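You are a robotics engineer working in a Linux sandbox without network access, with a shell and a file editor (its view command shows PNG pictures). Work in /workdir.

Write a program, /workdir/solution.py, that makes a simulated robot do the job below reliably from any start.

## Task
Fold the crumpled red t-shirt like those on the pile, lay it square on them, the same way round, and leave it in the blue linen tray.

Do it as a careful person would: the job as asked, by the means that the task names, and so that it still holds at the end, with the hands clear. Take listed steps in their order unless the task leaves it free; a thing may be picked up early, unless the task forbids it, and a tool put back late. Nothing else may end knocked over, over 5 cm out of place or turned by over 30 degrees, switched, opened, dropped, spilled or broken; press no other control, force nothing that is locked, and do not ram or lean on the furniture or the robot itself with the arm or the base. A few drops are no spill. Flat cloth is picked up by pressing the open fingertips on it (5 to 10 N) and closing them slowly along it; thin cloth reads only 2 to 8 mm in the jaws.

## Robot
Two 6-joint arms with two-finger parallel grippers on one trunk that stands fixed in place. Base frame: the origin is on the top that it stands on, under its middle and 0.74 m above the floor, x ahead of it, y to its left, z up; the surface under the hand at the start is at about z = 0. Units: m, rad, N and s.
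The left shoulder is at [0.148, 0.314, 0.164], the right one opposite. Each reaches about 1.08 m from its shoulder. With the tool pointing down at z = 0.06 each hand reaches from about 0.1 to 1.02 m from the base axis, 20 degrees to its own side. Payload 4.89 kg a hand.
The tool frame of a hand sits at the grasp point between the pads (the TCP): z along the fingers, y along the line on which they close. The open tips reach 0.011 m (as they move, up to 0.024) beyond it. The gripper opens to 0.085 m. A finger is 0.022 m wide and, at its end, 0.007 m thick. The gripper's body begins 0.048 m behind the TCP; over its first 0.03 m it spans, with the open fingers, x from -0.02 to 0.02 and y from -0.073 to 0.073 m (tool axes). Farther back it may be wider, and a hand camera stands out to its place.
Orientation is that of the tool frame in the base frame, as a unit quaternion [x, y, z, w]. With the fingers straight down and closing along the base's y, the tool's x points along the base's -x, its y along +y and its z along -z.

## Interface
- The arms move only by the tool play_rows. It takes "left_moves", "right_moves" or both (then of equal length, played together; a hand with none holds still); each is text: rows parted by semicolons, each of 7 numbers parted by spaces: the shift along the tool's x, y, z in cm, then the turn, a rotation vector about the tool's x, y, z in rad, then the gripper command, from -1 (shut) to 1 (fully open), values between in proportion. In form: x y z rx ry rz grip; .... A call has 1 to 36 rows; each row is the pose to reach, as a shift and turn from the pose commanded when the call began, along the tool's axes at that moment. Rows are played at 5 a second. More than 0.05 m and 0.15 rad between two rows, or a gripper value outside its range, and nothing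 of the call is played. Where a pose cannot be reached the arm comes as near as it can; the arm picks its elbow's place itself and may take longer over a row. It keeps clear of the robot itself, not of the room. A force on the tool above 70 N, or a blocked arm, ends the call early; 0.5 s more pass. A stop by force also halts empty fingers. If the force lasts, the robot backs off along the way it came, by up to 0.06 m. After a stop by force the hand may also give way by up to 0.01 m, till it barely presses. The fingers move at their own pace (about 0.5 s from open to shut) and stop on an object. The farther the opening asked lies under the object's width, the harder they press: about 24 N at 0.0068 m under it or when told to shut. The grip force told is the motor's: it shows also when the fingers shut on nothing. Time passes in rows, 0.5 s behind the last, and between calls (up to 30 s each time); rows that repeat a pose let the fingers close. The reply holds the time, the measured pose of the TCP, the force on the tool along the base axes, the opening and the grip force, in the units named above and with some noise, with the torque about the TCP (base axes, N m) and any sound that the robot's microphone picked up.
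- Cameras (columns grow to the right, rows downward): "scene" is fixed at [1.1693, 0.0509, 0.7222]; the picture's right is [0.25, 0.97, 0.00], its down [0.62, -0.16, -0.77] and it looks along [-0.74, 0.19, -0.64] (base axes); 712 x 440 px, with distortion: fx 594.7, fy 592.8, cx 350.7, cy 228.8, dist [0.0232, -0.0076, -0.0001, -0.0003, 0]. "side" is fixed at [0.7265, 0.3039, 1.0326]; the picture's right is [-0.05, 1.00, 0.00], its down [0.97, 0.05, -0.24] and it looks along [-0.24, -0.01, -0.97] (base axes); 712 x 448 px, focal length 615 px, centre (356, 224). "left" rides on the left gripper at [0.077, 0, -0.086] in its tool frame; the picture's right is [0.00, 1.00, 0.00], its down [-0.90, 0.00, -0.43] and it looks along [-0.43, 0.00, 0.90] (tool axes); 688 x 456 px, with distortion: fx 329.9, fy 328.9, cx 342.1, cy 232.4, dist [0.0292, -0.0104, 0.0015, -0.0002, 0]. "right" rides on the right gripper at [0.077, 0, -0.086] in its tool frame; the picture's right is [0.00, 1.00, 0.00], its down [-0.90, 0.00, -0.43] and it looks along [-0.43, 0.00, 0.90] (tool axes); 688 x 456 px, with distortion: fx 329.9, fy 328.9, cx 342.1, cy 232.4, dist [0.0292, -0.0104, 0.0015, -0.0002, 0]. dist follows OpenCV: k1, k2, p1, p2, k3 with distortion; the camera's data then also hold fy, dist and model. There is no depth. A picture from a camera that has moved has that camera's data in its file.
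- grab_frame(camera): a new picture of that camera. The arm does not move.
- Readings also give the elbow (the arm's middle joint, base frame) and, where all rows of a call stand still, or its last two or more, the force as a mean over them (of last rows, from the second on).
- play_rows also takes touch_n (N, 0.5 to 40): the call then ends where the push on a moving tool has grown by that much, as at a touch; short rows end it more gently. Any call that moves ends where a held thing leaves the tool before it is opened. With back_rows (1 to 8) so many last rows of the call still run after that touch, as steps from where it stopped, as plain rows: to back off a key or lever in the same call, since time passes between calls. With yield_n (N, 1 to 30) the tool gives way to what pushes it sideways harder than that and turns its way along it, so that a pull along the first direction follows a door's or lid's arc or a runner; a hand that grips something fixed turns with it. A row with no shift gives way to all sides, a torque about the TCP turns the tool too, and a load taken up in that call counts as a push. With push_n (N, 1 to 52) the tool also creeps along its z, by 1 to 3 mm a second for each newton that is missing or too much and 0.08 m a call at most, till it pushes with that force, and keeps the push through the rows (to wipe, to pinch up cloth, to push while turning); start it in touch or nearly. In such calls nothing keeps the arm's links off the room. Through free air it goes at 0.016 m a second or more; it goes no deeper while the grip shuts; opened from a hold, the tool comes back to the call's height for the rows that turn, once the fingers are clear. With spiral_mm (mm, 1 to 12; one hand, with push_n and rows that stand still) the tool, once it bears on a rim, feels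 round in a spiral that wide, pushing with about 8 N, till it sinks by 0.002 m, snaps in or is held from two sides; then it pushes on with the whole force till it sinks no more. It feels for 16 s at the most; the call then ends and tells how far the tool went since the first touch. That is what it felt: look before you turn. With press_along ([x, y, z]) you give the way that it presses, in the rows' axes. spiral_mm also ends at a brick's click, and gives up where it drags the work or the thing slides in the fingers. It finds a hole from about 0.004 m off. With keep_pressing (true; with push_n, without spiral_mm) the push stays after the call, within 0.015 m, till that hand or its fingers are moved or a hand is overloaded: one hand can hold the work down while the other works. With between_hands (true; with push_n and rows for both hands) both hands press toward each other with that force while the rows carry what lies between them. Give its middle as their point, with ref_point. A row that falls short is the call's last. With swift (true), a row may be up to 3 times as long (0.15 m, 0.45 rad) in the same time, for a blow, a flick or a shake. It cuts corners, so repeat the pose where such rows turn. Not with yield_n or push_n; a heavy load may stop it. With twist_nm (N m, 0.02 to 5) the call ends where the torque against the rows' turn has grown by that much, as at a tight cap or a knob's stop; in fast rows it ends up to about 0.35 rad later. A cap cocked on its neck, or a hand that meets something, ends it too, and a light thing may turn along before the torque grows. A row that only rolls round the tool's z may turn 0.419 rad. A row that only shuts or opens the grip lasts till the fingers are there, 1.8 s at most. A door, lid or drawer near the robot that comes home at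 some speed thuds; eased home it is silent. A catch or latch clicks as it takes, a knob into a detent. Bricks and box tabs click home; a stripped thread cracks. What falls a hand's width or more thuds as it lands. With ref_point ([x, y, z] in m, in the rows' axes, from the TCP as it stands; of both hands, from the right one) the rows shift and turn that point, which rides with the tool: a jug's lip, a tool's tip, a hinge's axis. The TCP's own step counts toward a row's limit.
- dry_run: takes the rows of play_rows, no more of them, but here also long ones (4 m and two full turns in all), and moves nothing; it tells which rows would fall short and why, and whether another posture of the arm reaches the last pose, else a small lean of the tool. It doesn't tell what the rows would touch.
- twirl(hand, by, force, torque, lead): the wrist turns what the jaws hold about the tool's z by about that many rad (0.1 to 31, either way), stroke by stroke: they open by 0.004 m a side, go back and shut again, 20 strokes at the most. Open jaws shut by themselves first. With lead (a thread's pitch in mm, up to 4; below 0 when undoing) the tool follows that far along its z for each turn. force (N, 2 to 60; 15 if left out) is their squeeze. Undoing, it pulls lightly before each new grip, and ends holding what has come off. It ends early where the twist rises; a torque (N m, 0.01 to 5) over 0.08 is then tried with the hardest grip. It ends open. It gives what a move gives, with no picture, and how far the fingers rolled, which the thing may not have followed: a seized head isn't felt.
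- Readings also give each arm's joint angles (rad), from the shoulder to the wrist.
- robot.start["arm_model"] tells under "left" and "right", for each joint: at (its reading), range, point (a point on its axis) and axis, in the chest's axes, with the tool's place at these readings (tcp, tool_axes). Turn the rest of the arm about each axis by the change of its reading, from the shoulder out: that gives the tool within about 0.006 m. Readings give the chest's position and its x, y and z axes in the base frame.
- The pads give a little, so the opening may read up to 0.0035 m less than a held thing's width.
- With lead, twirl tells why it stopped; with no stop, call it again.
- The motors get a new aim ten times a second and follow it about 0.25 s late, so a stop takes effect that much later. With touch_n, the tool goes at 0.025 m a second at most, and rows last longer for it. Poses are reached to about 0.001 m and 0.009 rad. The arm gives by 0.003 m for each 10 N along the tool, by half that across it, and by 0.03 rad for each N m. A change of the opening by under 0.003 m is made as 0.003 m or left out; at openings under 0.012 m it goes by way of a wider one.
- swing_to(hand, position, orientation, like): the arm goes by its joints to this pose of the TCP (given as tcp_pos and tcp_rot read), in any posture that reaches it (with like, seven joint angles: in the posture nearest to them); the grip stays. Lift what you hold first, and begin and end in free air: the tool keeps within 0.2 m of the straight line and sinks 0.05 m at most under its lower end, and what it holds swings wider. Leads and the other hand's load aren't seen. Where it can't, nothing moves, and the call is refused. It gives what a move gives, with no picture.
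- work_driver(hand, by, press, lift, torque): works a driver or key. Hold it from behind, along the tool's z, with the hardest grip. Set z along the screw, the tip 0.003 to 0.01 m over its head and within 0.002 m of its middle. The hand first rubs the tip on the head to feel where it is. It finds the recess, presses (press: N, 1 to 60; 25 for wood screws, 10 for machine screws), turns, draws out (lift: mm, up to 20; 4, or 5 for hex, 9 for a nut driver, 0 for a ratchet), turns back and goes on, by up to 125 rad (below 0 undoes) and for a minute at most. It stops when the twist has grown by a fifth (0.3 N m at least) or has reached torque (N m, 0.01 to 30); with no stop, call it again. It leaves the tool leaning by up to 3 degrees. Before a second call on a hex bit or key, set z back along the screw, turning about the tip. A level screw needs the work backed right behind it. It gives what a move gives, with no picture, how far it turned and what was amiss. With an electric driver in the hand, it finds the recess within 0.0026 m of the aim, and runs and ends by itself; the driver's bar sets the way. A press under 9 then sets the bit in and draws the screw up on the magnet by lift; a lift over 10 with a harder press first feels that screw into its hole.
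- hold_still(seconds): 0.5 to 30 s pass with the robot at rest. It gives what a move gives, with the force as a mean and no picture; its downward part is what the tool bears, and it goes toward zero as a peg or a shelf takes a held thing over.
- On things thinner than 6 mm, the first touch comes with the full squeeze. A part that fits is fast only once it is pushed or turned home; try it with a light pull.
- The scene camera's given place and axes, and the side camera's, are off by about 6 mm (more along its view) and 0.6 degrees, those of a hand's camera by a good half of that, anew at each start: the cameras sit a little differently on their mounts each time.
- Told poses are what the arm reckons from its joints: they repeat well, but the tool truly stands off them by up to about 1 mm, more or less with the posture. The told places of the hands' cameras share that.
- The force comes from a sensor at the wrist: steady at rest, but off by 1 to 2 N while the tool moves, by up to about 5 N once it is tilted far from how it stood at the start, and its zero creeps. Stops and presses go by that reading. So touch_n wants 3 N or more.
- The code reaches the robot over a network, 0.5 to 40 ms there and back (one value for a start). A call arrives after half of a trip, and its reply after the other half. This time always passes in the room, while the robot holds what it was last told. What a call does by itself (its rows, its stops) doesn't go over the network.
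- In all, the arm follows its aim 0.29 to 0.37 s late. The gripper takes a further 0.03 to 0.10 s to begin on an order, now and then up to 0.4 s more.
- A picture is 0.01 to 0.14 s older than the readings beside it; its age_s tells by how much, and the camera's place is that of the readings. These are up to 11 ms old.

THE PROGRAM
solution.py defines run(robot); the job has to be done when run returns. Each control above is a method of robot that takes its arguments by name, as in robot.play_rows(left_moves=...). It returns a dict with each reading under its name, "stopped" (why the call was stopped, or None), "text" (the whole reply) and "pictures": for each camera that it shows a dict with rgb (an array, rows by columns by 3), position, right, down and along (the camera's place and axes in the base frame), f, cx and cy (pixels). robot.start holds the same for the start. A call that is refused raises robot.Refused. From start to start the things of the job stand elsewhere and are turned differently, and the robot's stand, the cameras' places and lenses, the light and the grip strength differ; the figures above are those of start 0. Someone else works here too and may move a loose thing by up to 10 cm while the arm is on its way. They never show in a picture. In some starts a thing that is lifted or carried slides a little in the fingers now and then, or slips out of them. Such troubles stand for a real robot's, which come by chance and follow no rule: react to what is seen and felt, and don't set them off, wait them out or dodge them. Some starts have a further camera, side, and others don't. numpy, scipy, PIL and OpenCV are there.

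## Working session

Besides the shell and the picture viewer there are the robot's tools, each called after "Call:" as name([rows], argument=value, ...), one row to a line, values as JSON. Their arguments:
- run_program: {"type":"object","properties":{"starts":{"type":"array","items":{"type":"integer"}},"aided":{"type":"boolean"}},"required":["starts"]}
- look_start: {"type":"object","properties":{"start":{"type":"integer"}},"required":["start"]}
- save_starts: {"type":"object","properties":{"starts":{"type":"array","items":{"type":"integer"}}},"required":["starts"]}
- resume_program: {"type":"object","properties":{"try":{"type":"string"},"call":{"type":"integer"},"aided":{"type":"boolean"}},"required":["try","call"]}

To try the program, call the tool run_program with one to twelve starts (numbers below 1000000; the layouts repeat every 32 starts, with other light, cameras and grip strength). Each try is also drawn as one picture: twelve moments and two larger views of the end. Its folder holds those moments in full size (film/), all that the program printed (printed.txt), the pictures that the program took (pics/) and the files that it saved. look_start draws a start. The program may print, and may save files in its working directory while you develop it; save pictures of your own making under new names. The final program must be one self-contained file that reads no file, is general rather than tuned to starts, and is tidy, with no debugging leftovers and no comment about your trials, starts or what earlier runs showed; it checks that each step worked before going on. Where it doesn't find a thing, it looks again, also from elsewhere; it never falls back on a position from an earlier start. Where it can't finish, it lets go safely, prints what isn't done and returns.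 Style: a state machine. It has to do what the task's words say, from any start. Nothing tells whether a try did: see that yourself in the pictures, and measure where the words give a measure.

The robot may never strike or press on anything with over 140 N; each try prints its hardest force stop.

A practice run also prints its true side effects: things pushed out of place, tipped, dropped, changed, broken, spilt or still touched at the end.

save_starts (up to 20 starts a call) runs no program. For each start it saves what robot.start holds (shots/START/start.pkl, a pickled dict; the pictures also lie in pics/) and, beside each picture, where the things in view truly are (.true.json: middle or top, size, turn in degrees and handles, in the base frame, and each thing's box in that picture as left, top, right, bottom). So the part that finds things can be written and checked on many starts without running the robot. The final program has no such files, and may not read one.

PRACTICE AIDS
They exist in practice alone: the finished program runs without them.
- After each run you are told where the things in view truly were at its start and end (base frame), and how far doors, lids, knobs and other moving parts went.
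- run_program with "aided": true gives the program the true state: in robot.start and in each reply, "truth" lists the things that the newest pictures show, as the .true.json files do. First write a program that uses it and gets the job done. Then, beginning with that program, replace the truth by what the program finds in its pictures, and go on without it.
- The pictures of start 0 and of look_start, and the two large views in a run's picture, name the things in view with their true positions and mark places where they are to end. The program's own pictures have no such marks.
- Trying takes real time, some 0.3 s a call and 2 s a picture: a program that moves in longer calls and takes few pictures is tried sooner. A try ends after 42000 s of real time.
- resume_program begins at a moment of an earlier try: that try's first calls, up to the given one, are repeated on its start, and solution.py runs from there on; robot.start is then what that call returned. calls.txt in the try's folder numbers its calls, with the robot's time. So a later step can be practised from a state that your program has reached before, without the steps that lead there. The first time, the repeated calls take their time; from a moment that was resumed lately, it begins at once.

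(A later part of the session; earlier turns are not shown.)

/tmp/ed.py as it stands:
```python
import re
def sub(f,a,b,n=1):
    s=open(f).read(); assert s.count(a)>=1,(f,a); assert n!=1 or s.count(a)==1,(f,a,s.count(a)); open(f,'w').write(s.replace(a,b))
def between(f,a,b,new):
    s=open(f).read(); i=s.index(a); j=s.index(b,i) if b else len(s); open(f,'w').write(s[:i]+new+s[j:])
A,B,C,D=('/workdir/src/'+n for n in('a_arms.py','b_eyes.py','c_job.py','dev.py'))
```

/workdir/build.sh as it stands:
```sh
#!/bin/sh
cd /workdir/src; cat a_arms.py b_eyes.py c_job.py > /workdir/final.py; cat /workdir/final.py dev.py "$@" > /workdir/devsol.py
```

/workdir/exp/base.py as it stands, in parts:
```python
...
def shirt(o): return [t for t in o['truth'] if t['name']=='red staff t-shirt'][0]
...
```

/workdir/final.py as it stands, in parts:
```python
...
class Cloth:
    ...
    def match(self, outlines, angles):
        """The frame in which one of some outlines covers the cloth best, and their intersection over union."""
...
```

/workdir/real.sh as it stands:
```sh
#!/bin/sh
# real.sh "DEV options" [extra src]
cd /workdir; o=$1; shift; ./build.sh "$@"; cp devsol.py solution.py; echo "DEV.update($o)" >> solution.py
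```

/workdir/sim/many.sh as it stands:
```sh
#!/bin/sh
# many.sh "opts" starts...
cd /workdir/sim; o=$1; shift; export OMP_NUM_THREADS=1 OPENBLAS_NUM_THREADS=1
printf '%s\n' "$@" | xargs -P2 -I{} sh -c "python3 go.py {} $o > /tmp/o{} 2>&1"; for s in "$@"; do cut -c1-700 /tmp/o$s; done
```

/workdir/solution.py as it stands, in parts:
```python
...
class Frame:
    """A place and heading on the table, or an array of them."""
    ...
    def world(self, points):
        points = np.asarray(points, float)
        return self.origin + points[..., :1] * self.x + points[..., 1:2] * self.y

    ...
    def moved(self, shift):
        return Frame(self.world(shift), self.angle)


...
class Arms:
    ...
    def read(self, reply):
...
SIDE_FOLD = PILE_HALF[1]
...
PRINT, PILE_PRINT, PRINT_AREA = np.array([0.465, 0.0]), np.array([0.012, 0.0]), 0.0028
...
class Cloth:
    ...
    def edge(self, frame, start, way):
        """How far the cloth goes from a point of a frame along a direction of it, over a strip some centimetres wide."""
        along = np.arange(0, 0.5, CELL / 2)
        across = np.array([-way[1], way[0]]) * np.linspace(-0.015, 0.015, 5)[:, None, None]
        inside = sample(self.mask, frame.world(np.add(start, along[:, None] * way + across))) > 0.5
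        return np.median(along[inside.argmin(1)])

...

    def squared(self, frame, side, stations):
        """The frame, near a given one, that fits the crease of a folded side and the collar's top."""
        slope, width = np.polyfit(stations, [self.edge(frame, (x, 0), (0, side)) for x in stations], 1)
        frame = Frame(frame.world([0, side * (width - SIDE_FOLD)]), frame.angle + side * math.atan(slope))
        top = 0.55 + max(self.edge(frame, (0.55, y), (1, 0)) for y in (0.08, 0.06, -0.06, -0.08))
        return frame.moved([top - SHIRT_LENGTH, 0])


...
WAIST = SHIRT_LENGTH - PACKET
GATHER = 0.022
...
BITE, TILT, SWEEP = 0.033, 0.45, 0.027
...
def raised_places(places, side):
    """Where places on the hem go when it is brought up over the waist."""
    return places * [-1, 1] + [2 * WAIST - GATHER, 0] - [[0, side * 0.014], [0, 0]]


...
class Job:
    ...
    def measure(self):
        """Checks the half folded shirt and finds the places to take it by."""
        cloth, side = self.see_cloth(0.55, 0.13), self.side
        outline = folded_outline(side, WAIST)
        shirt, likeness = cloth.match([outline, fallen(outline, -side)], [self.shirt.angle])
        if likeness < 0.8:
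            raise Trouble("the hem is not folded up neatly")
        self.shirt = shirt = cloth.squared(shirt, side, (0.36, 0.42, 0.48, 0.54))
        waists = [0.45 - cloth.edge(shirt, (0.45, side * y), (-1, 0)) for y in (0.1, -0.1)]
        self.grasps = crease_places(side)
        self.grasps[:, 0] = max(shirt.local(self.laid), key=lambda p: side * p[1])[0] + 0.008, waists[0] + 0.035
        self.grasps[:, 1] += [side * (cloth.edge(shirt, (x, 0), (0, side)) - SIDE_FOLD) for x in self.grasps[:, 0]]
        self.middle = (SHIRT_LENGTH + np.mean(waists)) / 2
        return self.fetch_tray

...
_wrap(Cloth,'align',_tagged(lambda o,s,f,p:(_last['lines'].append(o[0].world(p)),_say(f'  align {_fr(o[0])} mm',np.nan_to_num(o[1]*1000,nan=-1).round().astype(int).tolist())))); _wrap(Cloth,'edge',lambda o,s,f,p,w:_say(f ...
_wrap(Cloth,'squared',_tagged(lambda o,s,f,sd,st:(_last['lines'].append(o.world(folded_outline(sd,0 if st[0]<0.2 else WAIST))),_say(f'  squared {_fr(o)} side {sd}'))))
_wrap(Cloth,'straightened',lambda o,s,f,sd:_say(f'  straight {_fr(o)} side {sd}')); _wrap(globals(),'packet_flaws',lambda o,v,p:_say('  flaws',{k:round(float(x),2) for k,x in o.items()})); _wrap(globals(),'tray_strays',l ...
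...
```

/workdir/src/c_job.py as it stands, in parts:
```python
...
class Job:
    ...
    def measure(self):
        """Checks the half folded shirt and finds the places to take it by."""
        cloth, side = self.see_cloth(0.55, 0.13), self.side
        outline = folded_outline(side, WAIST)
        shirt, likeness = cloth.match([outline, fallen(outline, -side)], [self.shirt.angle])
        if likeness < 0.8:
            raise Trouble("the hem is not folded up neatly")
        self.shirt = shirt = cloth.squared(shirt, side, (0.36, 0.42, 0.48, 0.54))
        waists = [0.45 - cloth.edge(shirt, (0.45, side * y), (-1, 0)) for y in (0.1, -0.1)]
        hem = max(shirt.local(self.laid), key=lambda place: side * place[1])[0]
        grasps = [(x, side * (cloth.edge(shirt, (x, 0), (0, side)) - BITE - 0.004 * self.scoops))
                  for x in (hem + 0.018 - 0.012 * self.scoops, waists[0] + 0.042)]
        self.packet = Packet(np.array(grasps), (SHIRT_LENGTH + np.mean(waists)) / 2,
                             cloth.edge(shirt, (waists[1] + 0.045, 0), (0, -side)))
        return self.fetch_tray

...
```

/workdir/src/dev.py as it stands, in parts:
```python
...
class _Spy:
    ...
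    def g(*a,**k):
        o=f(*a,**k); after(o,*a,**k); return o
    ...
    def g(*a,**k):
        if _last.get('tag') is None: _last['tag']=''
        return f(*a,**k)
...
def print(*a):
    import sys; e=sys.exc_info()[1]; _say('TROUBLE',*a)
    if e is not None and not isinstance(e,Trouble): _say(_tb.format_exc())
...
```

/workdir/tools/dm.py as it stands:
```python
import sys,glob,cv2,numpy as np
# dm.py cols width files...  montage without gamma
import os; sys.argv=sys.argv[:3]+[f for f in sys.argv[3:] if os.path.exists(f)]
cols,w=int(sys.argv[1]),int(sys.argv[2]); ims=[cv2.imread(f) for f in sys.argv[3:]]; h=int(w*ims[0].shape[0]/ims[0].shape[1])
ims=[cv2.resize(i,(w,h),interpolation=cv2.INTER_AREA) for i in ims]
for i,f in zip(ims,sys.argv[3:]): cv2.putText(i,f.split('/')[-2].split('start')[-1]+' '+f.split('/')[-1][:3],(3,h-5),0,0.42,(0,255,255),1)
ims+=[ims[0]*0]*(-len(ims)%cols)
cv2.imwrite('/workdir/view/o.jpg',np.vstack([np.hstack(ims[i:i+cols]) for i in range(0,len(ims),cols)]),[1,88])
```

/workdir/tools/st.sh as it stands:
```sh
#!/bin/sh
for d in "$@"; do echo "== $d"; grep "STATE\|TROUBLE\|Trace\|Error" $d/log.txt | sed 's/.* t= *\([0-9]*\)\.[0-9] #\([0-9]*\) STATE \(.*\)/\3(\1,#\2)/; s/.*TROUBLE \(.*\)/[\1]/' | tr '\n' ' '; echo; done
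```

```bash
cd /workdir; awk '/STATE fold_side/,/STATE measure/' sim/out/1/log.txt | grep -v "edge from" | cut -c1-200; rm -f view/o.jpg; python3 tools/dm.py 3 560 sim/out/1/d04* sim/out/1/d05* sim/out/1/d07* sim/out/1/d09* sim/out/2/d07* sim/out/2/d09*
```

```text
   11s t= 24.0 #17 STATE fold_side
   11s t= 24.0 #17   straight (0.528,0.305,-104.1) side 1
   12s t= 26.1 #18   play  | [0.728, 0.204, 0.025] F[0.0, 0.0, -0.1] g0.0425 | [0.747, -0.261, 0.025] F[0.1, -0.4, 0.1] g0.0425
   12s t= 28.2 #19   play  | [0.706, 0.203, 0.039] F[-0.3, 0.2, -0.0] g0.003 | [0.726, -0.262, 0.039] F[0.1, 0.2, 0.5] g0.003
   13s t= 30.5 #20   play  | [0.617, 0.232, 0.034] F[-0.4, -0.5, -0.3] g0.003 | [0.381, -0.17, 0.034] F[-0.4, 0.1, 0.6] g0.003
   13s t= 32.2 #21   play  | [0.574, 0.243, 0.144] F[-0.3, 0.1, 0.2] g0.0425 | [0.337, -0.159, 0.144] F[-0.0, 0.3, -0.4] g0.0425
   13s t= 32.2 #21 STATE fold_hem
   13s t= 33.7 #22   play  | [0.322, 0.106, 0.579] F[0.7, 0.8, 0.3] g0.085 | [0.322, -0.346, 0.579] F[-0.2, -0.1, 0.3] g0.085
   14s t= 33.7 #24   cloth area 0.224 hidden 0.0009 up False letters False at [0.417, -0.001]
   14s t= 34.8 #25   play  | [0.384, 0.326, 0.579] F[0.5, -0.6, 0.2] g0.085 | [0.384, -0.127, 0.579] F[0.3, 0.6, -0.2] g0.085
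   14s t= 34.8 #27   cloth area 0.223 hidden 0.0000 up False letters False at [0.419, -0.0]
   15s t= 34.8 #27   match (0.547,0.288,-105.7) iou 0.928
   15s t= 34.8 #27   squared (0.540,0.303,-105.1) side 1
   15s t= 37.3 #28   play  | [0.345, 0.315, 0.027] F[-0.2, -0.9, 0.3] g0.0425 | [0.643, 0.229, 0.027] F[-0.4, 0.7, -0.1] g0.0425
   15s t= 39.4 #29   play  | [0.34, 0.295, 0.041] F[-0.3, 0.0, -0.4] g0.003 | [0.637, 0.208, 0.041] F[-0.9, -0.1, -0.9] g0.003
   17s t= 42.3 #30   play  | [0.22, -0.13, 0.04] F[0.4, -0.1, 0.7] g0.003 | [0.53, -0.207, 0.04] F[-0.3, -0.5, 0.4] g0.003
   17s t= 44.0 #31   play  | [0.209, -0.174, 0.15] F[0.2, 0.2, 0.3] g0.0425 | [0.519, -0.25, 0.15] F[-0.1, 0.6, -0.4] g0.0425
   17s t= 44.0 #31 STATE measure
```

View /workdir/view/o.jpg

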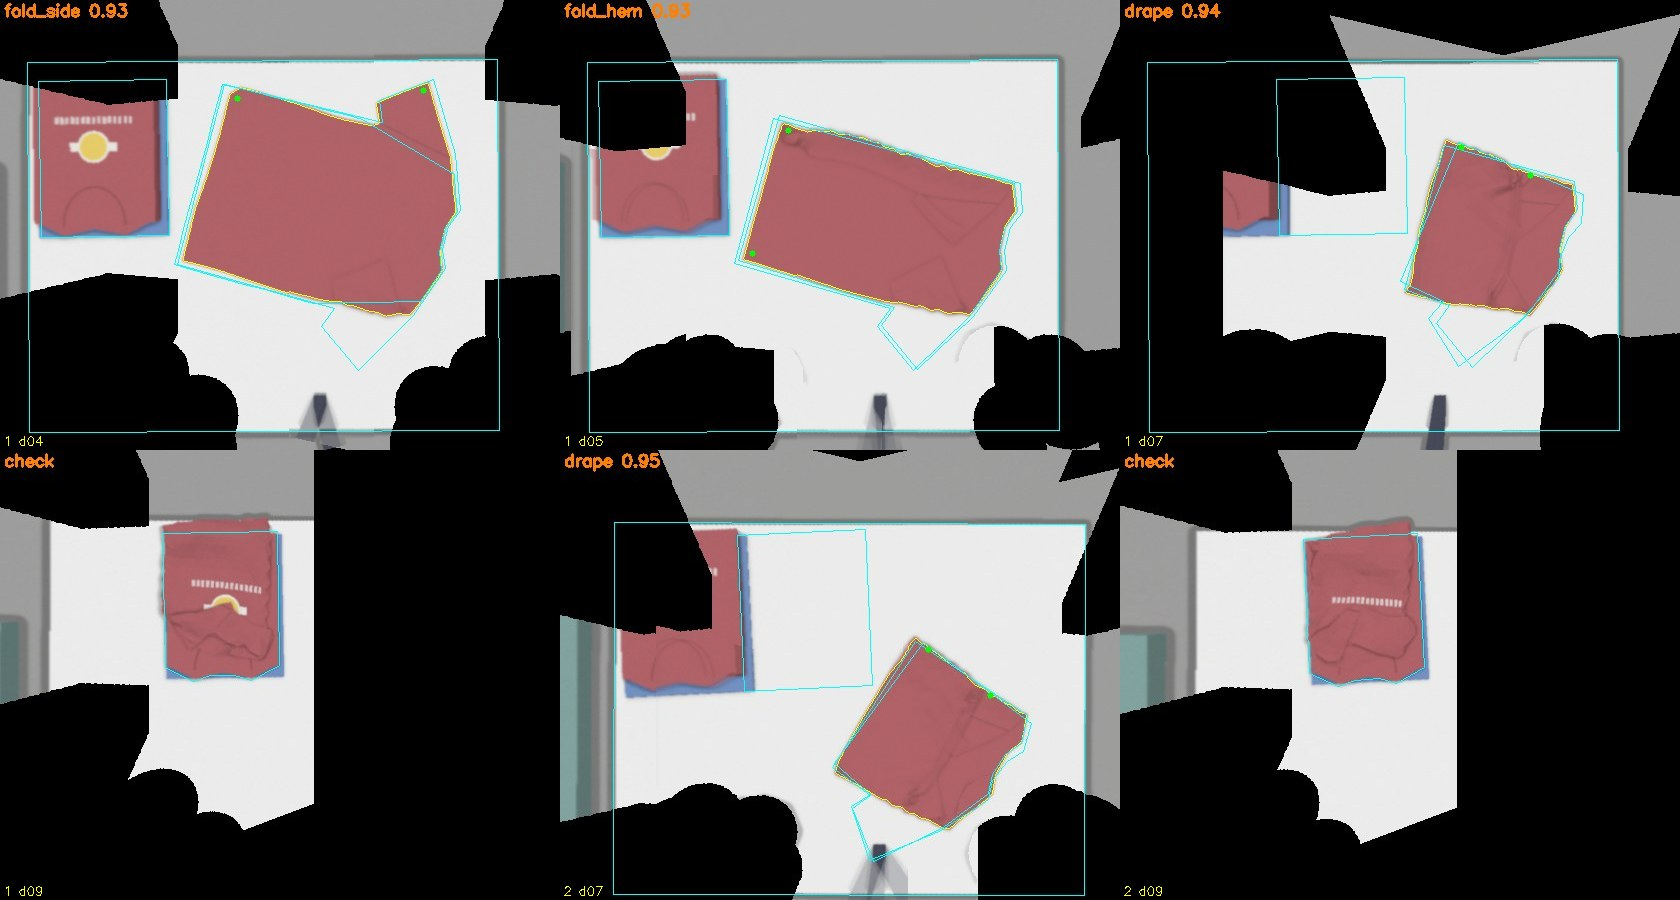

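```bash
cd /workdir; cat > /tmp/e3.py <<'E'
exec(open('/tmp/ed.py').read())
between(B,'''    def squared(self''','''        frame = Frame(frame.world([0, side''','''    def squared(self, frame, side, stations, turn=0.3):
        """The frame, turned from a given one by so much at most, that fits a folded side's crease and the collar's top."""
        edges = [self.edge(frame, (x, 0), (0, side)) for x in stations]
        slope = np.clip(np.polyfit(stations, edges, 1)[0], -turn, turn)
        width = np.median(edges - slope * np.array(stations))
''')
sub(C,'''        self.shirt = shirt = cloth.squared(shirt, side, (0.36, 0.42, 0.48, 0.54))
''','''        angle = np.clip(self.shirt.angle, shirt.angle - 0.07, shirt.angle + 0.07)
        self.shirt = shirt = cloth.squared(Frame(shirt.world(PRINT), angle).moved(-PRINT), side, (0.35, 0.41, 0.47, 0.53, 0.59), 0.02)
''')
sub(C,'''(cloth.edge(shirt, (x, 0), (0, side)) - BITE - 0.004''','''(min(cloth.edge(shirt, (x, 0), (0, side)), SIDE_FOLD + 0.004) - BITE - 0.004''')
sub(C,'''    """Where places on the hem go when it is brought up over the waist."""
    return places * [-1, 1] + [2 * WAIST - GATHER, 0]''','''    """Where places on the hem go when it is brought up over the waist, and a little farther if they fall short."""
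    along = 2 * WAIST - GATHER - places[:, 0]
    return np.c_[along + np.clip(0.53 - along, 0, 0.02), places[:, 1]]''')
sub(D,"lambda o,s,f,sd,st:(","lambda o,s,f,sd,st,*a:(")
E
python3 /tmp/e3.py; ./build.sh; time sim/many.sh "states=11 max_miss=2 every=9 'flat=(0.5,-0.06,-100,-1)'" 1 2; ./real.sh "max_miss=3,states=40,film=1,tmax=190,raw=1,stop='take_back'"; tail -2 solution.py
```

```text
1 43s t=78 (np.False_, 'tray 0.296 edges(near far right left) [-4.4 -1.6 -0.1  1.8] fill 0.88 neck [-0.069 -0.025  0.067] up True top 0.084') []
   survey assess spread draw_flat assess fold_side fold_hem measure fetch_tray drape check
2 36s t=82 (np.False_, 'tray 0.295 edges(near far right left) [-0.9  3.8 -0.6  0.7] fill 0.83 neck [-0.159 -0.005  0.033] up True top 0.092') []
   survey assess spread draw_flat assess fold_side fold_hem measure fetch_tray drape check [check: sticking out]
    _flush('end'); _say('END'); _Log.f.close(); _Log.f=None
DEV.update(max_miss=3,states=40,film=1,tmax=190,raw=1,stop='take_back')
real	0m44.233s
user	1m18.282s
sys	0m1.547s
```

Call:
run_program(starts=[33,34,37,46], aided=true)

```text
start 33: the program ran to its end; ended at 194 s after 108 calls; force stops 0; side effects: staff tee is still touched; picture: runs/014_start33/film.png
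truly, at the start (base frame, m): blue linen tray inside top [0.578, 0.546, 0.004], turned 90.0 degrees; red staff t-shirt middle [0.572, 0.05, 0.039], its own corners (two of the hem, then the upper outer ends) [[0.695, 0.002, 0.002], [0.617, 0.029, 0.002], [0.587, 0.117, 0.001], [0.648, -0.074, 0.001]], the middle of its top edge [0.451, 0.063, 0.002], 14% lying open; folded staff t-shirt middle [0.58, 0.543, 0.033], turned 91.0 degrees; folded staff t-shirt middle [0.572, 0.546, 0.013], turned 90.0 degrees; blue linen tray middle [0.578, 0.546, 0.005], turned 90.0 degrees; burger press plunger middle [0.44, 0.87, 0.302], slid to -0.0 (shut 0.0, open 0.085)
truly, at the end (base frame, m): blue linen tray inside top [0.578, 0.546, 0.004], turned 90.0 degrees; red staff t-shirt middle [0.475, 0.122, 0.206], its own corners (two of the hem, then the upper outer ends) [[0.473, 0.157, 0.631], [0.542, 0.175, 0.207], [0.47, 0.063, 0.001], [0.451, 0.213, 0.092]], the middle of its top edge [0.506, -0.016, 0.014], 8% lying open
truly, parts that move: burger press plunger slides from 0 (shut) to 85 (open) mm: -0 at the start, -0 to -0 on the way, -0 at the end

start 34: the program ran to its end; ended at 227 s after 118 calls; force stops 0; side effects: pile tray was pushed out of place; picture: runs/014_start34/film.png
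truly, at the start (base frame, m): blue linen tray inside top [0.555, 0.489, 0.004], turned 92.0 degrees; red staff t-shirt middle [0.632, 0.009, 0.039], its own corners (two of the hem, then the upper outer ends) [[0.76, -0.025, 0.002], [0.68, -0.007, 0.002], [0.64, 0.078, 0.001], [0.721, -0.106, 0.001]], the middle of its top edge [0.511, 0.009, 0.002], 14% lying open; folded staff t-shirt middle [0.556, 0.485, 0.033], turned 93.0 degrees; folded staff t-shirt middle [0.55, 0.487, 0.013], turned 91.0 degrees; blue linen tray middle [0.555, 0.489, 0.005], turned 92.0 degrees; burger press plunger middle [0.49, 0.82, 0.302], slid to -0.0 (shut 0.0, open 0.085); salad spinner lid middle [0.205, 0.855, 0.255], turned to -0.0 degrees (shut 0.0, open 105.0); salad spinner basket middle [0.2, 0.855, 0.169], turned to -0.0 degrees (shut 0.0, open 360.0)
truly, at the end (base frame, m): blue linen tray inside top [0.556, 0.209, 0.004], turned 91.0 degrees; red staff t-shirt middle [0.601, 0.199, 0.055], its own corners (two of the hem, then the upper outer ends) [[0.561, 0.157, 0.052], [0.514, 0.309, 0.044], [0.546, 0.174, 0.063], [0.572, 0.244, 0.044]], the middle of its top edge [0.421, 0.166, 0.045], 30% lying open
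truly, parts that move: burger press plunger slides from 0 (shut) to 85 (open) mm: -0 at the start, -0 to -0 on the way, -0 at the end; salad spinner lid turns from 0 (shut) to 105 (open) degrees: -0 at the start, -0 to -0 on the way, -0 at the end; salad spinner basket turns from 0 (shut) to 360 (open) degrees: -0 at the start, -0 to -0 on the way, -0 at the end; fork drawer slides from 0 (shut) to 352 (open) mm: 0 at the start, 0 to 0 on the way, 0 at the end; towel drawer slides from 0 (shut) to 352 (open) mm: 0 at the start, 0 to 0 on the way, 0 at the end

start 37: the program ran to its end; ended at 317 s after 149 calls; force stops 0; side effects: pile tray was pushed out of place; picture: runs/014_start37/film.png
truly, at the start (base frame, m): blue linen tray inside top [0.578, 0.433, 0.004], turned 86.0 degrees; red staff t-shirt middle [0.663, 0.045, 0.039], its own corners (two of the hem, then the upper outer ends) [[0.784, -0.008, 0.002], [0.708, 0.023, 0.002], [0.682, 0.112, 0.001], [0.733, -0.082, 0.001]], the middle of its top edge [0.543, 0.065, 0.002], 14% lying open; folded staff t-shirt middle [0.579, 0.43, 0.033], turned 87.0 degrees; folded staff t-shirt middle [0.572, 0.439, 0.013], turned 85.0 degrees; burger press plunger middle [0.44, 0.77, 0.302], slid to -0.0 (shut 0.0, open 0.085); blue linen tray middle [0.578, 0.433, 0.005], turned 86.0 degrees
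truly, at the end (base frame, m): blue linen tray inside top [0.555, 0.175, 0.004], turned 85.0 degrees; red staff t-shirt middle [0.589, 0.179, 0.055], its own corners (two of the hem, then the upper outer ends) [[0.508, 0.151, 0.049], [0.452, 0.302, 0.048], [0.522, 0.156, 0.059], [0.549, 0.214, 0.045]], the middle of its top edge [0.402, 0.21, 0.045], 32% lying open
truly, parts that move: burger press plunger slides from 0 (shut) to 85 (open) mm: -0 at the start, -0 to -0 on the way, -0 at the end; fork drawer slides from 0 (shut) to 352 (open) mm: 0 at the start, 0 to 0 on the way, 0 at the end; towel drawer slides from 0 (shut) to 352 (open) mm: 0 at the start, 0 to 0 on the way, 0 at the end

start 46: the program ran to its end; ended at 209 s after 106 calls; force stops 0; side effects: pile tray was pushed out of place; picture: runs/014_start46/film.png
truly, at the start (base frame, m): blue linen tray inside top [0.617, 0.439, 0.004], turned 90.0 degrees; red staff t-shirt middle [0.684, -0.061, 0.039], its own corners (two of the hem, then the upper outer ends) [[0.805, -0.117, 0.002], [0.729, -0.085, 0.002], [0.704, 0.005, 0.001], [0.752, -0.19, 0.001]], the middle of its top edge [0.565, -0.041, 0.002], 14% lying open; folded staff t-shirt middle [0.619, 0.435, 0.033], turned 91.0 degrees; folded staff t-shirt middle [0.61, 0.439, 0.013], turned 89.0 degrees; blue linen tray middle [0.617, 0.439, 0.005], turned 90.0 degrees; burger press plunger middle [0.49, 0.77, 0.302], slid to -0.0 (shut 0.0, open 0.085)
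truly, at the end (base frame, m): blue linen tray inside top [0.618, 0.144, 0.004], turned 90.0 degrees; red staff t-shirt middle [0.639, 0.153, 0.056], its own corners (two of the hem, then the upper outer ends) [[0.516, 0.038, 0.048], [0.551, 0.144, 0.049], [0.568, 0.111, 0.044], [0.587, 0.183, 0.064]], the middle of its top edge [0.442, 0.139, 0.045], 31% lying open
truly, parts that move: burger press plunger slides from 0 (shut) to 85 (open) mm: -0 at the start, -0 to -0 on the way, -0 at the end; fork drawer slides from 0 (shut) to 352 (open) mm: 0 at the start, 0 to 0 on the way, 0 at the end; towel drawer slides from 0 (shut) to 352 (open) mm: 0 at the start, 0 to 0 on the way, 0 at the end
```

```bash
cd /workdir; for s in 33 34 37 46; do echo "== $s"; sh tools/st.sh runs/014_start$s | cut -c1-900; tail -1 runs/014_start$s/log.txt; done; rm -f view/o.jpg; python3 tools/pk.py runs/014_start34 runs/014_start37 runs/014_start46; cp view/o.jpg view/a.jpg; python3 tools/ms.py runs/014_start33 runs/014_start34 runs/014_start37 runs/014_start46
```

```text
== 33
== runs/014_start33
survey(0,#0) pull_out(4,#5) trail(17,#13) take_far_end(24,#15) lay_open(43,#26) assess(51,#31) spread(55,#34) [spread: an arm fell short] recover(71,#39) put_down(71,#39) make_room(80,#44) assess(80,#44) pull_out(84,#47) trail(100,#55) take_far_end(107,#57) [take_far_end: the cloth slipped out of the right hand] recover(127,#68) put_down(127,#68) make_room(135,#71) assess(135,#71) pull_out(137,#74) trail(148,#82) take_far_end(155,#84) trail(170,#95) take_far_end(178,#97) trail(194,#108) 
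 7196s t=194.2 #108 END
== 34
== runs/014_start34
survey(0,#0) pull_out(4,#5) trail(16,#13) take_far_end(23,#15) trail(43,#26) take_far_end(50,#28) lay_open(68,#39) assess(77,#44) spread(80,#47) draw_flat(97,#52) assess(105,#57) spread(108,#60) draw_flat(123,#65) assess(131,#70) fold_side(133,#73) fold_hem(145,#79) measure(166,#88) fetch_tray(168,#91) drape(196,#105) check(223,#116) [check: off the middle] take_back(227,#118) 
 7383s t=227.3 #118 END
== 37
== runs/014_start37
survey(0,#0) pull_out(4,#5) trail(16,#13) take_far_end(23,#15) lay_open(46,#26) assess(54,#31) pull_out(57,#34) trail(78,#42) take_far_end(85,#44) lay_open(106,#55) assess(114,#60) spread(117,#63) draw_flat(149,#68) assess(157,#73) spread(162,#79) draw_flat(182,#84) assess(190,#89) fold_side(192,#92) fold_hem(204,#98) measure(228,#110) fetch_tray(231,#113) drape(250,#122) measure(270,#129) fetch_tray(274,#132) drape(280,#136) check(312,#147) [check: sticking out] take_back(317,#149) 
10490s t=317.2 #149 END
== 46
== runs/014_start46
survey(0,#0) pull_out(4,#5) trail(20,#13) take_far_end(28,#15) trail(48,#26) take_far_end(54,#28) lay_open(78,#39) assess(86,#44) spread(90,#47) draw_flat(113,#52) assess(121,#57) fold_side(123,#60) fold_hem(140,#66) measure(164,#78) fetch_tray(169,#84) drape(185,#93) check(206,#104) [check: off the middle] take_back(208,#106) 
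 6777s t=208.8 #106 END
runs/014_start34 corners [[-0.129, 0.122], [-0.132, -0.148], [0.2, -0.145], [0.169, 0.142]] neck [-0.141 -0.03 ] own [[-0.001, -0.042], [-0.045, 0.111], [-0.016, -0.025], [0.012, 0.045]] top 0.09
runs/014_start37 corners [[-0.143, -0.14], [0.213, -0.13], [0.166, 0.165], [-0.155, 0.132]] neck [-0.158  0.018] own [[-0.048, -0.033], [-0.115, 0.113], [-0.034, -0.027], [-0.012, 0.033]] top 0.083
runs/014_start46 corners [[-0.172, 0.148], [-0.138, -0.142], [0.189, -0.129], [0.158, 0.156]] neck [-0.176 -0.001] own [[-0.106, -0.105], [-0.067, 0.0], [-0.051, -0.033], [-0.03, 0.038]] top 0.082
runs/014_start34 1 grasps [[0.542, 0.108], [0.346, 0.114]] truth [[0.635, -0.005], [0.55, -0.176], [0.542, 0.076], [0.498, -0.019], [0.536, -0.161]]
runs/014_start37 1 grasps [[0.567, 0.111], [0.338, 0.111]] truth [[0.64, 0.005], [0.499, -0.207], [0.592, 0.093], [0.511, -0.043], [0.543, -0.08]]
runs/014_start37 1 grasps [[0.555, 0.106], [0.331, 0.108]] truth [[0.638, 0.003], [0.491, -0.208], [0.593, 0.092], [0.507, -0.044], [0.538, -0.081]]
runs/014_start46 -1 grasps [[0.554, -0.11], [0.329, -0.11]] truth [[0.64, 0.001], [0.577, -0.093], [0.529, 0.216], [0.517, 0.111], [0.491, 0.05]]
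```

View /workdir/view/a.jpg

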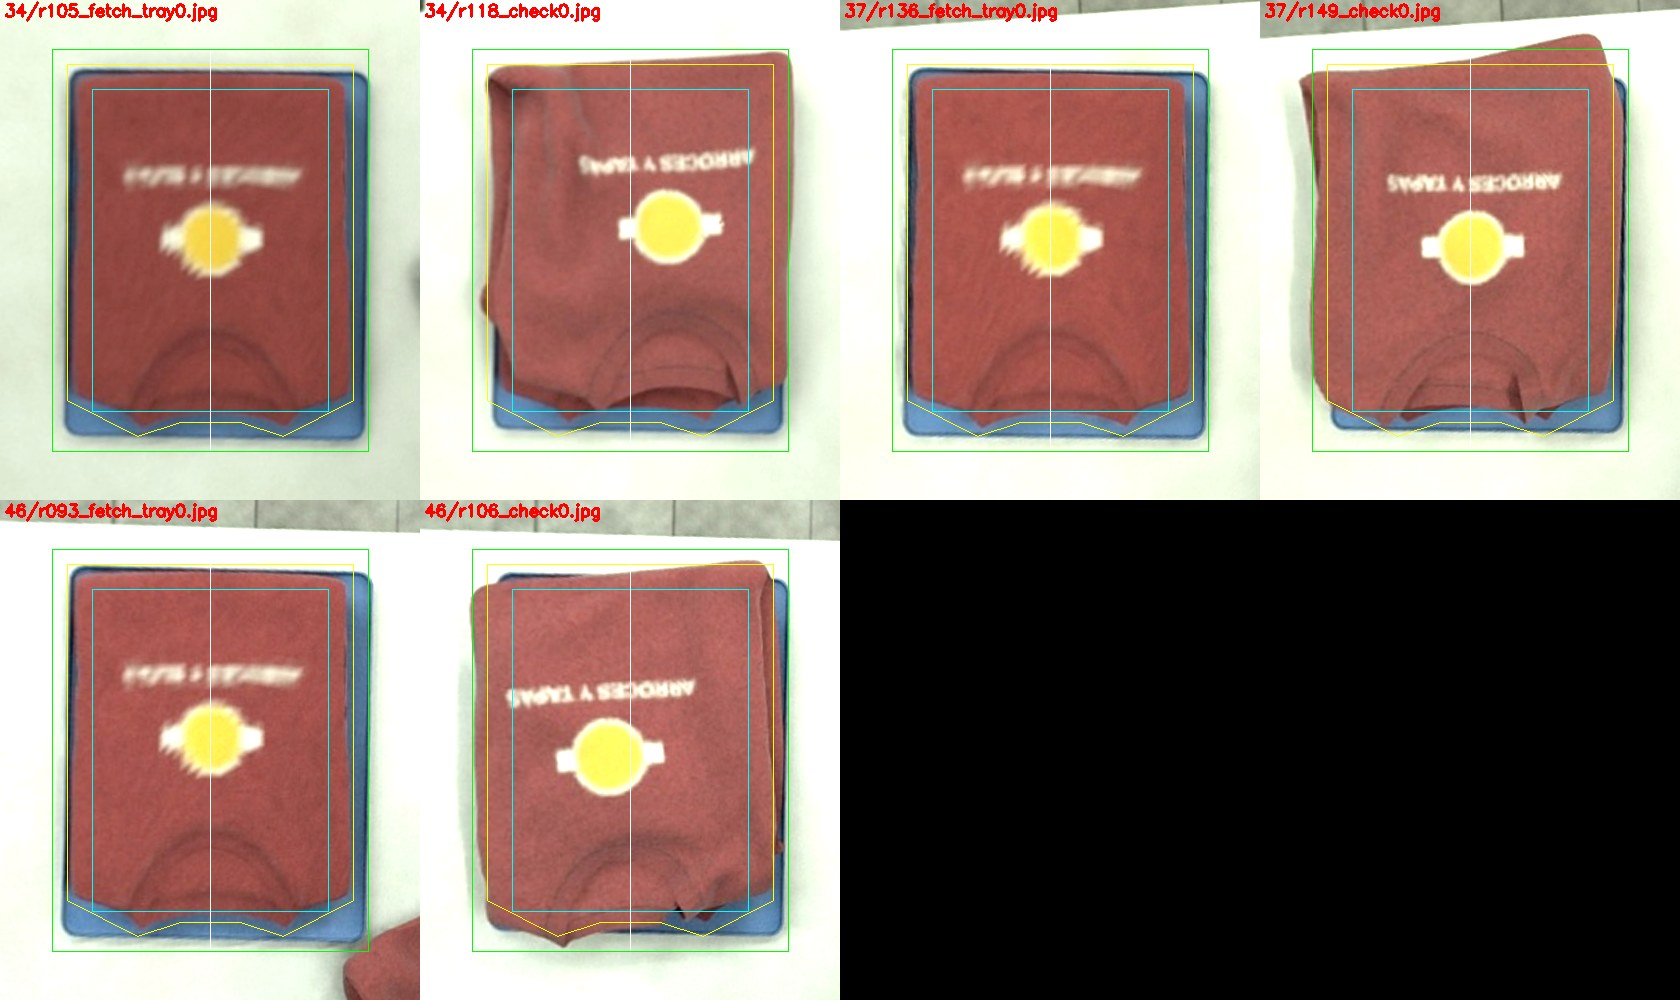

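View /workdir/view/o.jpg

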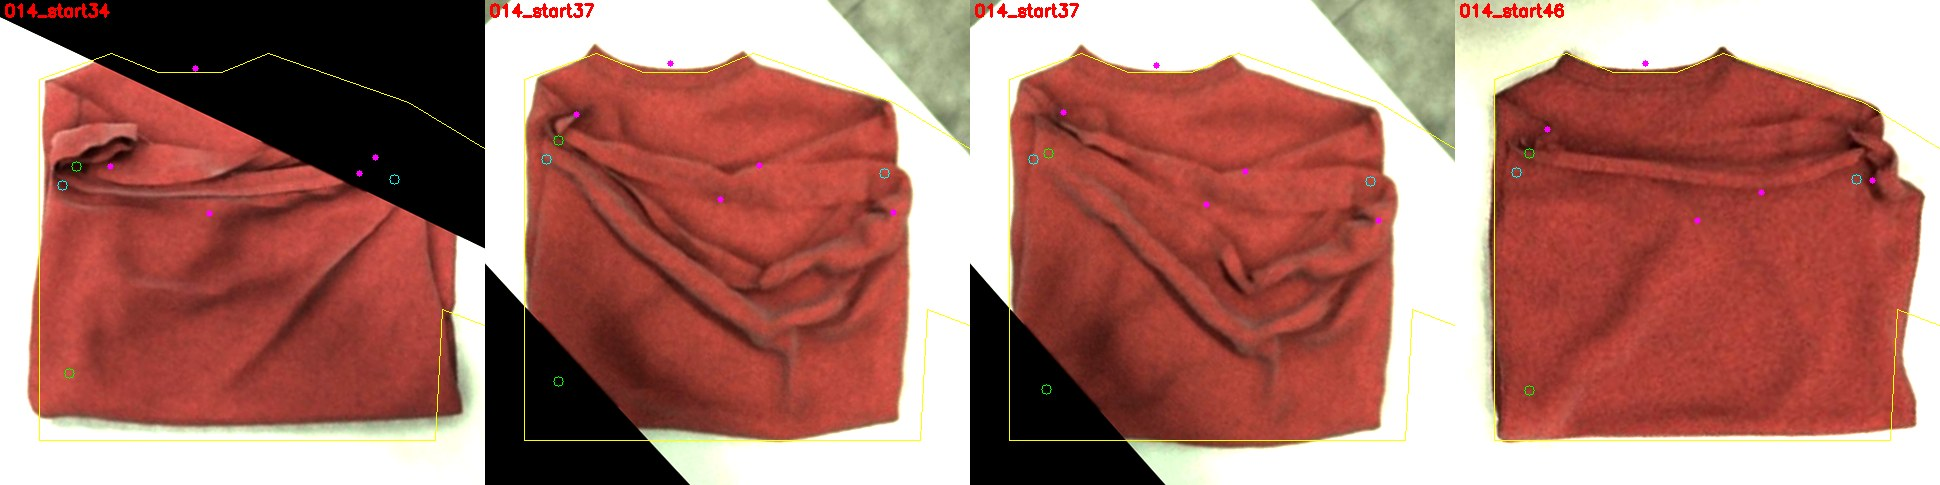

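```bash
cd /workdir; python3 - <<'E'
import re,glob
for r in sorted(glob.glob('runs/014_*')):
    L=[l for l in open(r+'/log.txt')]; prev=None; st=''; out=[]; S=[]
    for l in L:
        if 'STATE' in l or ' END' in l:
            m=re.match(r' *(\d+)s t= *([\d.]+)',l); S.append((l.split()[-1],int(m[1]),float(m[2]))); st=l.split()[-1]
        m=re.match(r' *(\d+)s t= *([\d.]+) #(\d+) +play (\S*) *\|.*g([\d.]+) \|.*g([\d.]+)',l)
        if m:
            cur=(int(m[1]),float(m[2]),float(m[5]),float(m[6]))
            if prev and any(prev[k]>0.04 and cur[k]<0.02 for k in (2,3)): out.append(f"{st[:9]} {cur[1]-prev[1]:.1f}s/{cur[0]-prev[0]} {cur[2]*1000:.1f},{cur[3]*1000:.1f}")
            prev=cur
    print(r[5:],' | '.join(out)); print('   ',' '.join(f"{a[0][:8]}:{b[2]-a[2]:.0f}/{b[1]-a[1]}" for a,b in zip(S,S[1:])))
E
ls -la --time-style=full-iso runs/014_start37/log.txt runs/014_start37/film.png runs/014_start37/d01* runs/014_start46/d01* runs/014_start33/d01* runs/014_start34/d01*; uptime; ps aux --sort=-%cpu | head -5 | cut -c1-150
```

```text
014_start33 pull_out 4.0s/331 4.3,85.3 | take_far_ 3.3s/130 3.6,3.6 | spread 4.0s/209 3.2,3.6 | pull_out 8.5s/621 3.2,84.8 | take_far_ 7.4s/304 3.2,7.6 | pull_out 3.4s/213 3.2,85.3 | take_far_ 2.9s/83 2.8,5.6 | take_far_ 3.8s/173 4.1,5.2
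    survey:4/24 pull_out:13/541 trail:7/307 take_far:19/764 lay_open:8/320 assess:3/20 spread:16/440 recover:0/0 put_down:10/313 make_roo:0/0 assess:3/20 pull_out:16/780 trail:7/348 take_far:20/996 recover:0/0 put_down:8/461 make_roo:0/0 assess:2/39 pull_out:12/368 trail:7/186 take_far:15/496 trail:7/226 take_far:16/547 trail:0/0
014_start34 pull_out 3.3s/222 4.0,85.2 | take_far_ 8.0s/345 3.6,3.2 | take_far_ 3.4s/196 3.2,3.2 | spread 3.2s/195 4.8,2.4 | spread 3.6s/255 3.2,3.2 | fold_side 3.1s/127 3.2,4.0 | fold_hem 8.1s/240 4.4,4.8 | drape 4.0s/181 5.2,8.8
    survey:4/23 pull_out:12/482 trail:7/290 take_far:20/807 trail:7/272 take_far:18/994 lay_open:9/633 assess:3/17 spread:17/557 draw_fla:8/327 assess:3/22 spread:16/655 draw_fla:8/411 assess:2/30 fold_sid:12/278 fold_hem:20/468 measure:2/40 fetch_tr:28/148 drape:27/916 check:3/13 take_bac:0/0
014_start37 pull_out 3.5s/292 4.4,85.2 | take_far_ 8.4s/378 3.6,3.6 | pull_out 12.7s/482 2.8,83.6 | take_far_ 8.5s/527 2.4,6.4 | spread 17.0s/783 4.0,6.4 | spread 8.2s/233 2.4,3.2 | fold_side 3.4s/102 3.2,2.8 | fold_hem 3.4s/107 3.2,0.4 | fold_hem 6.3s/279 3.2,4.4 | drape 8.5s/391 6.0,2.8 | drape 7.8s/422 6.4,5.2
    survey:4/24 pull_out:12/525 trail:7/331 take_far:22/1042 lay_open:8/411 assess:3/24 pull_out:21/660 trail:7/369 take_far:22/1159 lay_open:8/558 assess:3/21 spread:32/1017 draw_fla:8/285 assess:4/23 spread:20/431 draw_fla:8/268 assess:3/17 fold_sid:12/257 fold_hem:24/718 measure:3/37 fetch_tr:19/114 drape:20/650 measure:4/23 fetch_tr:6/36 drape:32/1448 check:5/42 take_bac:0/0
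014_start46 pull_out 7.9s/537 6.8,85.2 | take_far_ 7.7s/356 3.2,5.6 | take_far_ 8.5s/300 4.0,3.6 | spread 9.0s/529 4.4,3.6 | fold_side 8.2s/544 2.9,2.9 | fold_hem 8.3s/272 2.9,3.6 | drape 3.5s/114 6.4,6.0
    survey:4/22 pull_out:16/739 trail:7/285 take_far:20/825 trail:7/262 take_far:23/937 lay_open:9/364 assess:4/20 spread:23/792 draw_fla:8/362 assess:2/50 fold_sid:17/808 fold_hem:24/512 measure:5/22 fetch_tr:16/72 drape:21/694 check:2/11 take_bac:0/0
-rw-r--r-- 1 agent agent   16837 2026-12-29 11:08:39.789275161 +0000 runs/014_start33/d01_pile.jpg
-rw-r--r-- 1 agent agent   17168 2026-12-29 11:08:33.895700902 +0000 runs/014_start34/d01_pile.jpg
-rw-r--r-- 1 agent agent   18883 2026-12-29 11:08:39.906561624 +0000 runs/014_start37/d01_pile.jpg
-rw-r--r-- 1 agent agent 1471964 1970-01-01 00:00:00.000000000 +0000 runs/014_start37/film.png
-rw-r--r-- 1 agent agent   19404 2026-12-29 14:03:06.583831141 +0000 runs/014_start37/log.txt
-rw-r--r-- 1 agent agent   19078 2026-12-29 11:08:38.480833089 +0000 runs/014_start46/d01_pile.jpg
 14:37:19 up 12:45,  0 users,  load average: 0.01, 0.02, 0.00
USER       PID %CPU %MEM    VSZ   RSS TTY      STAT START   TIME COMMAND
root         1  0.2  0.3  66468 14392 ?        S<Ll 01:51   1:53 /process_api --firecracker-init --addr 0.0.0.0:2024 --max-ws-buffer-size 32768 --bloc
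root      6459  0.1  0.0      0     0 ?        I    14:03   0:03 [kdamond.0]
root        43  0.0  0.0      0     0 ?        SN   01:51   0:05 [khugepaged]
```

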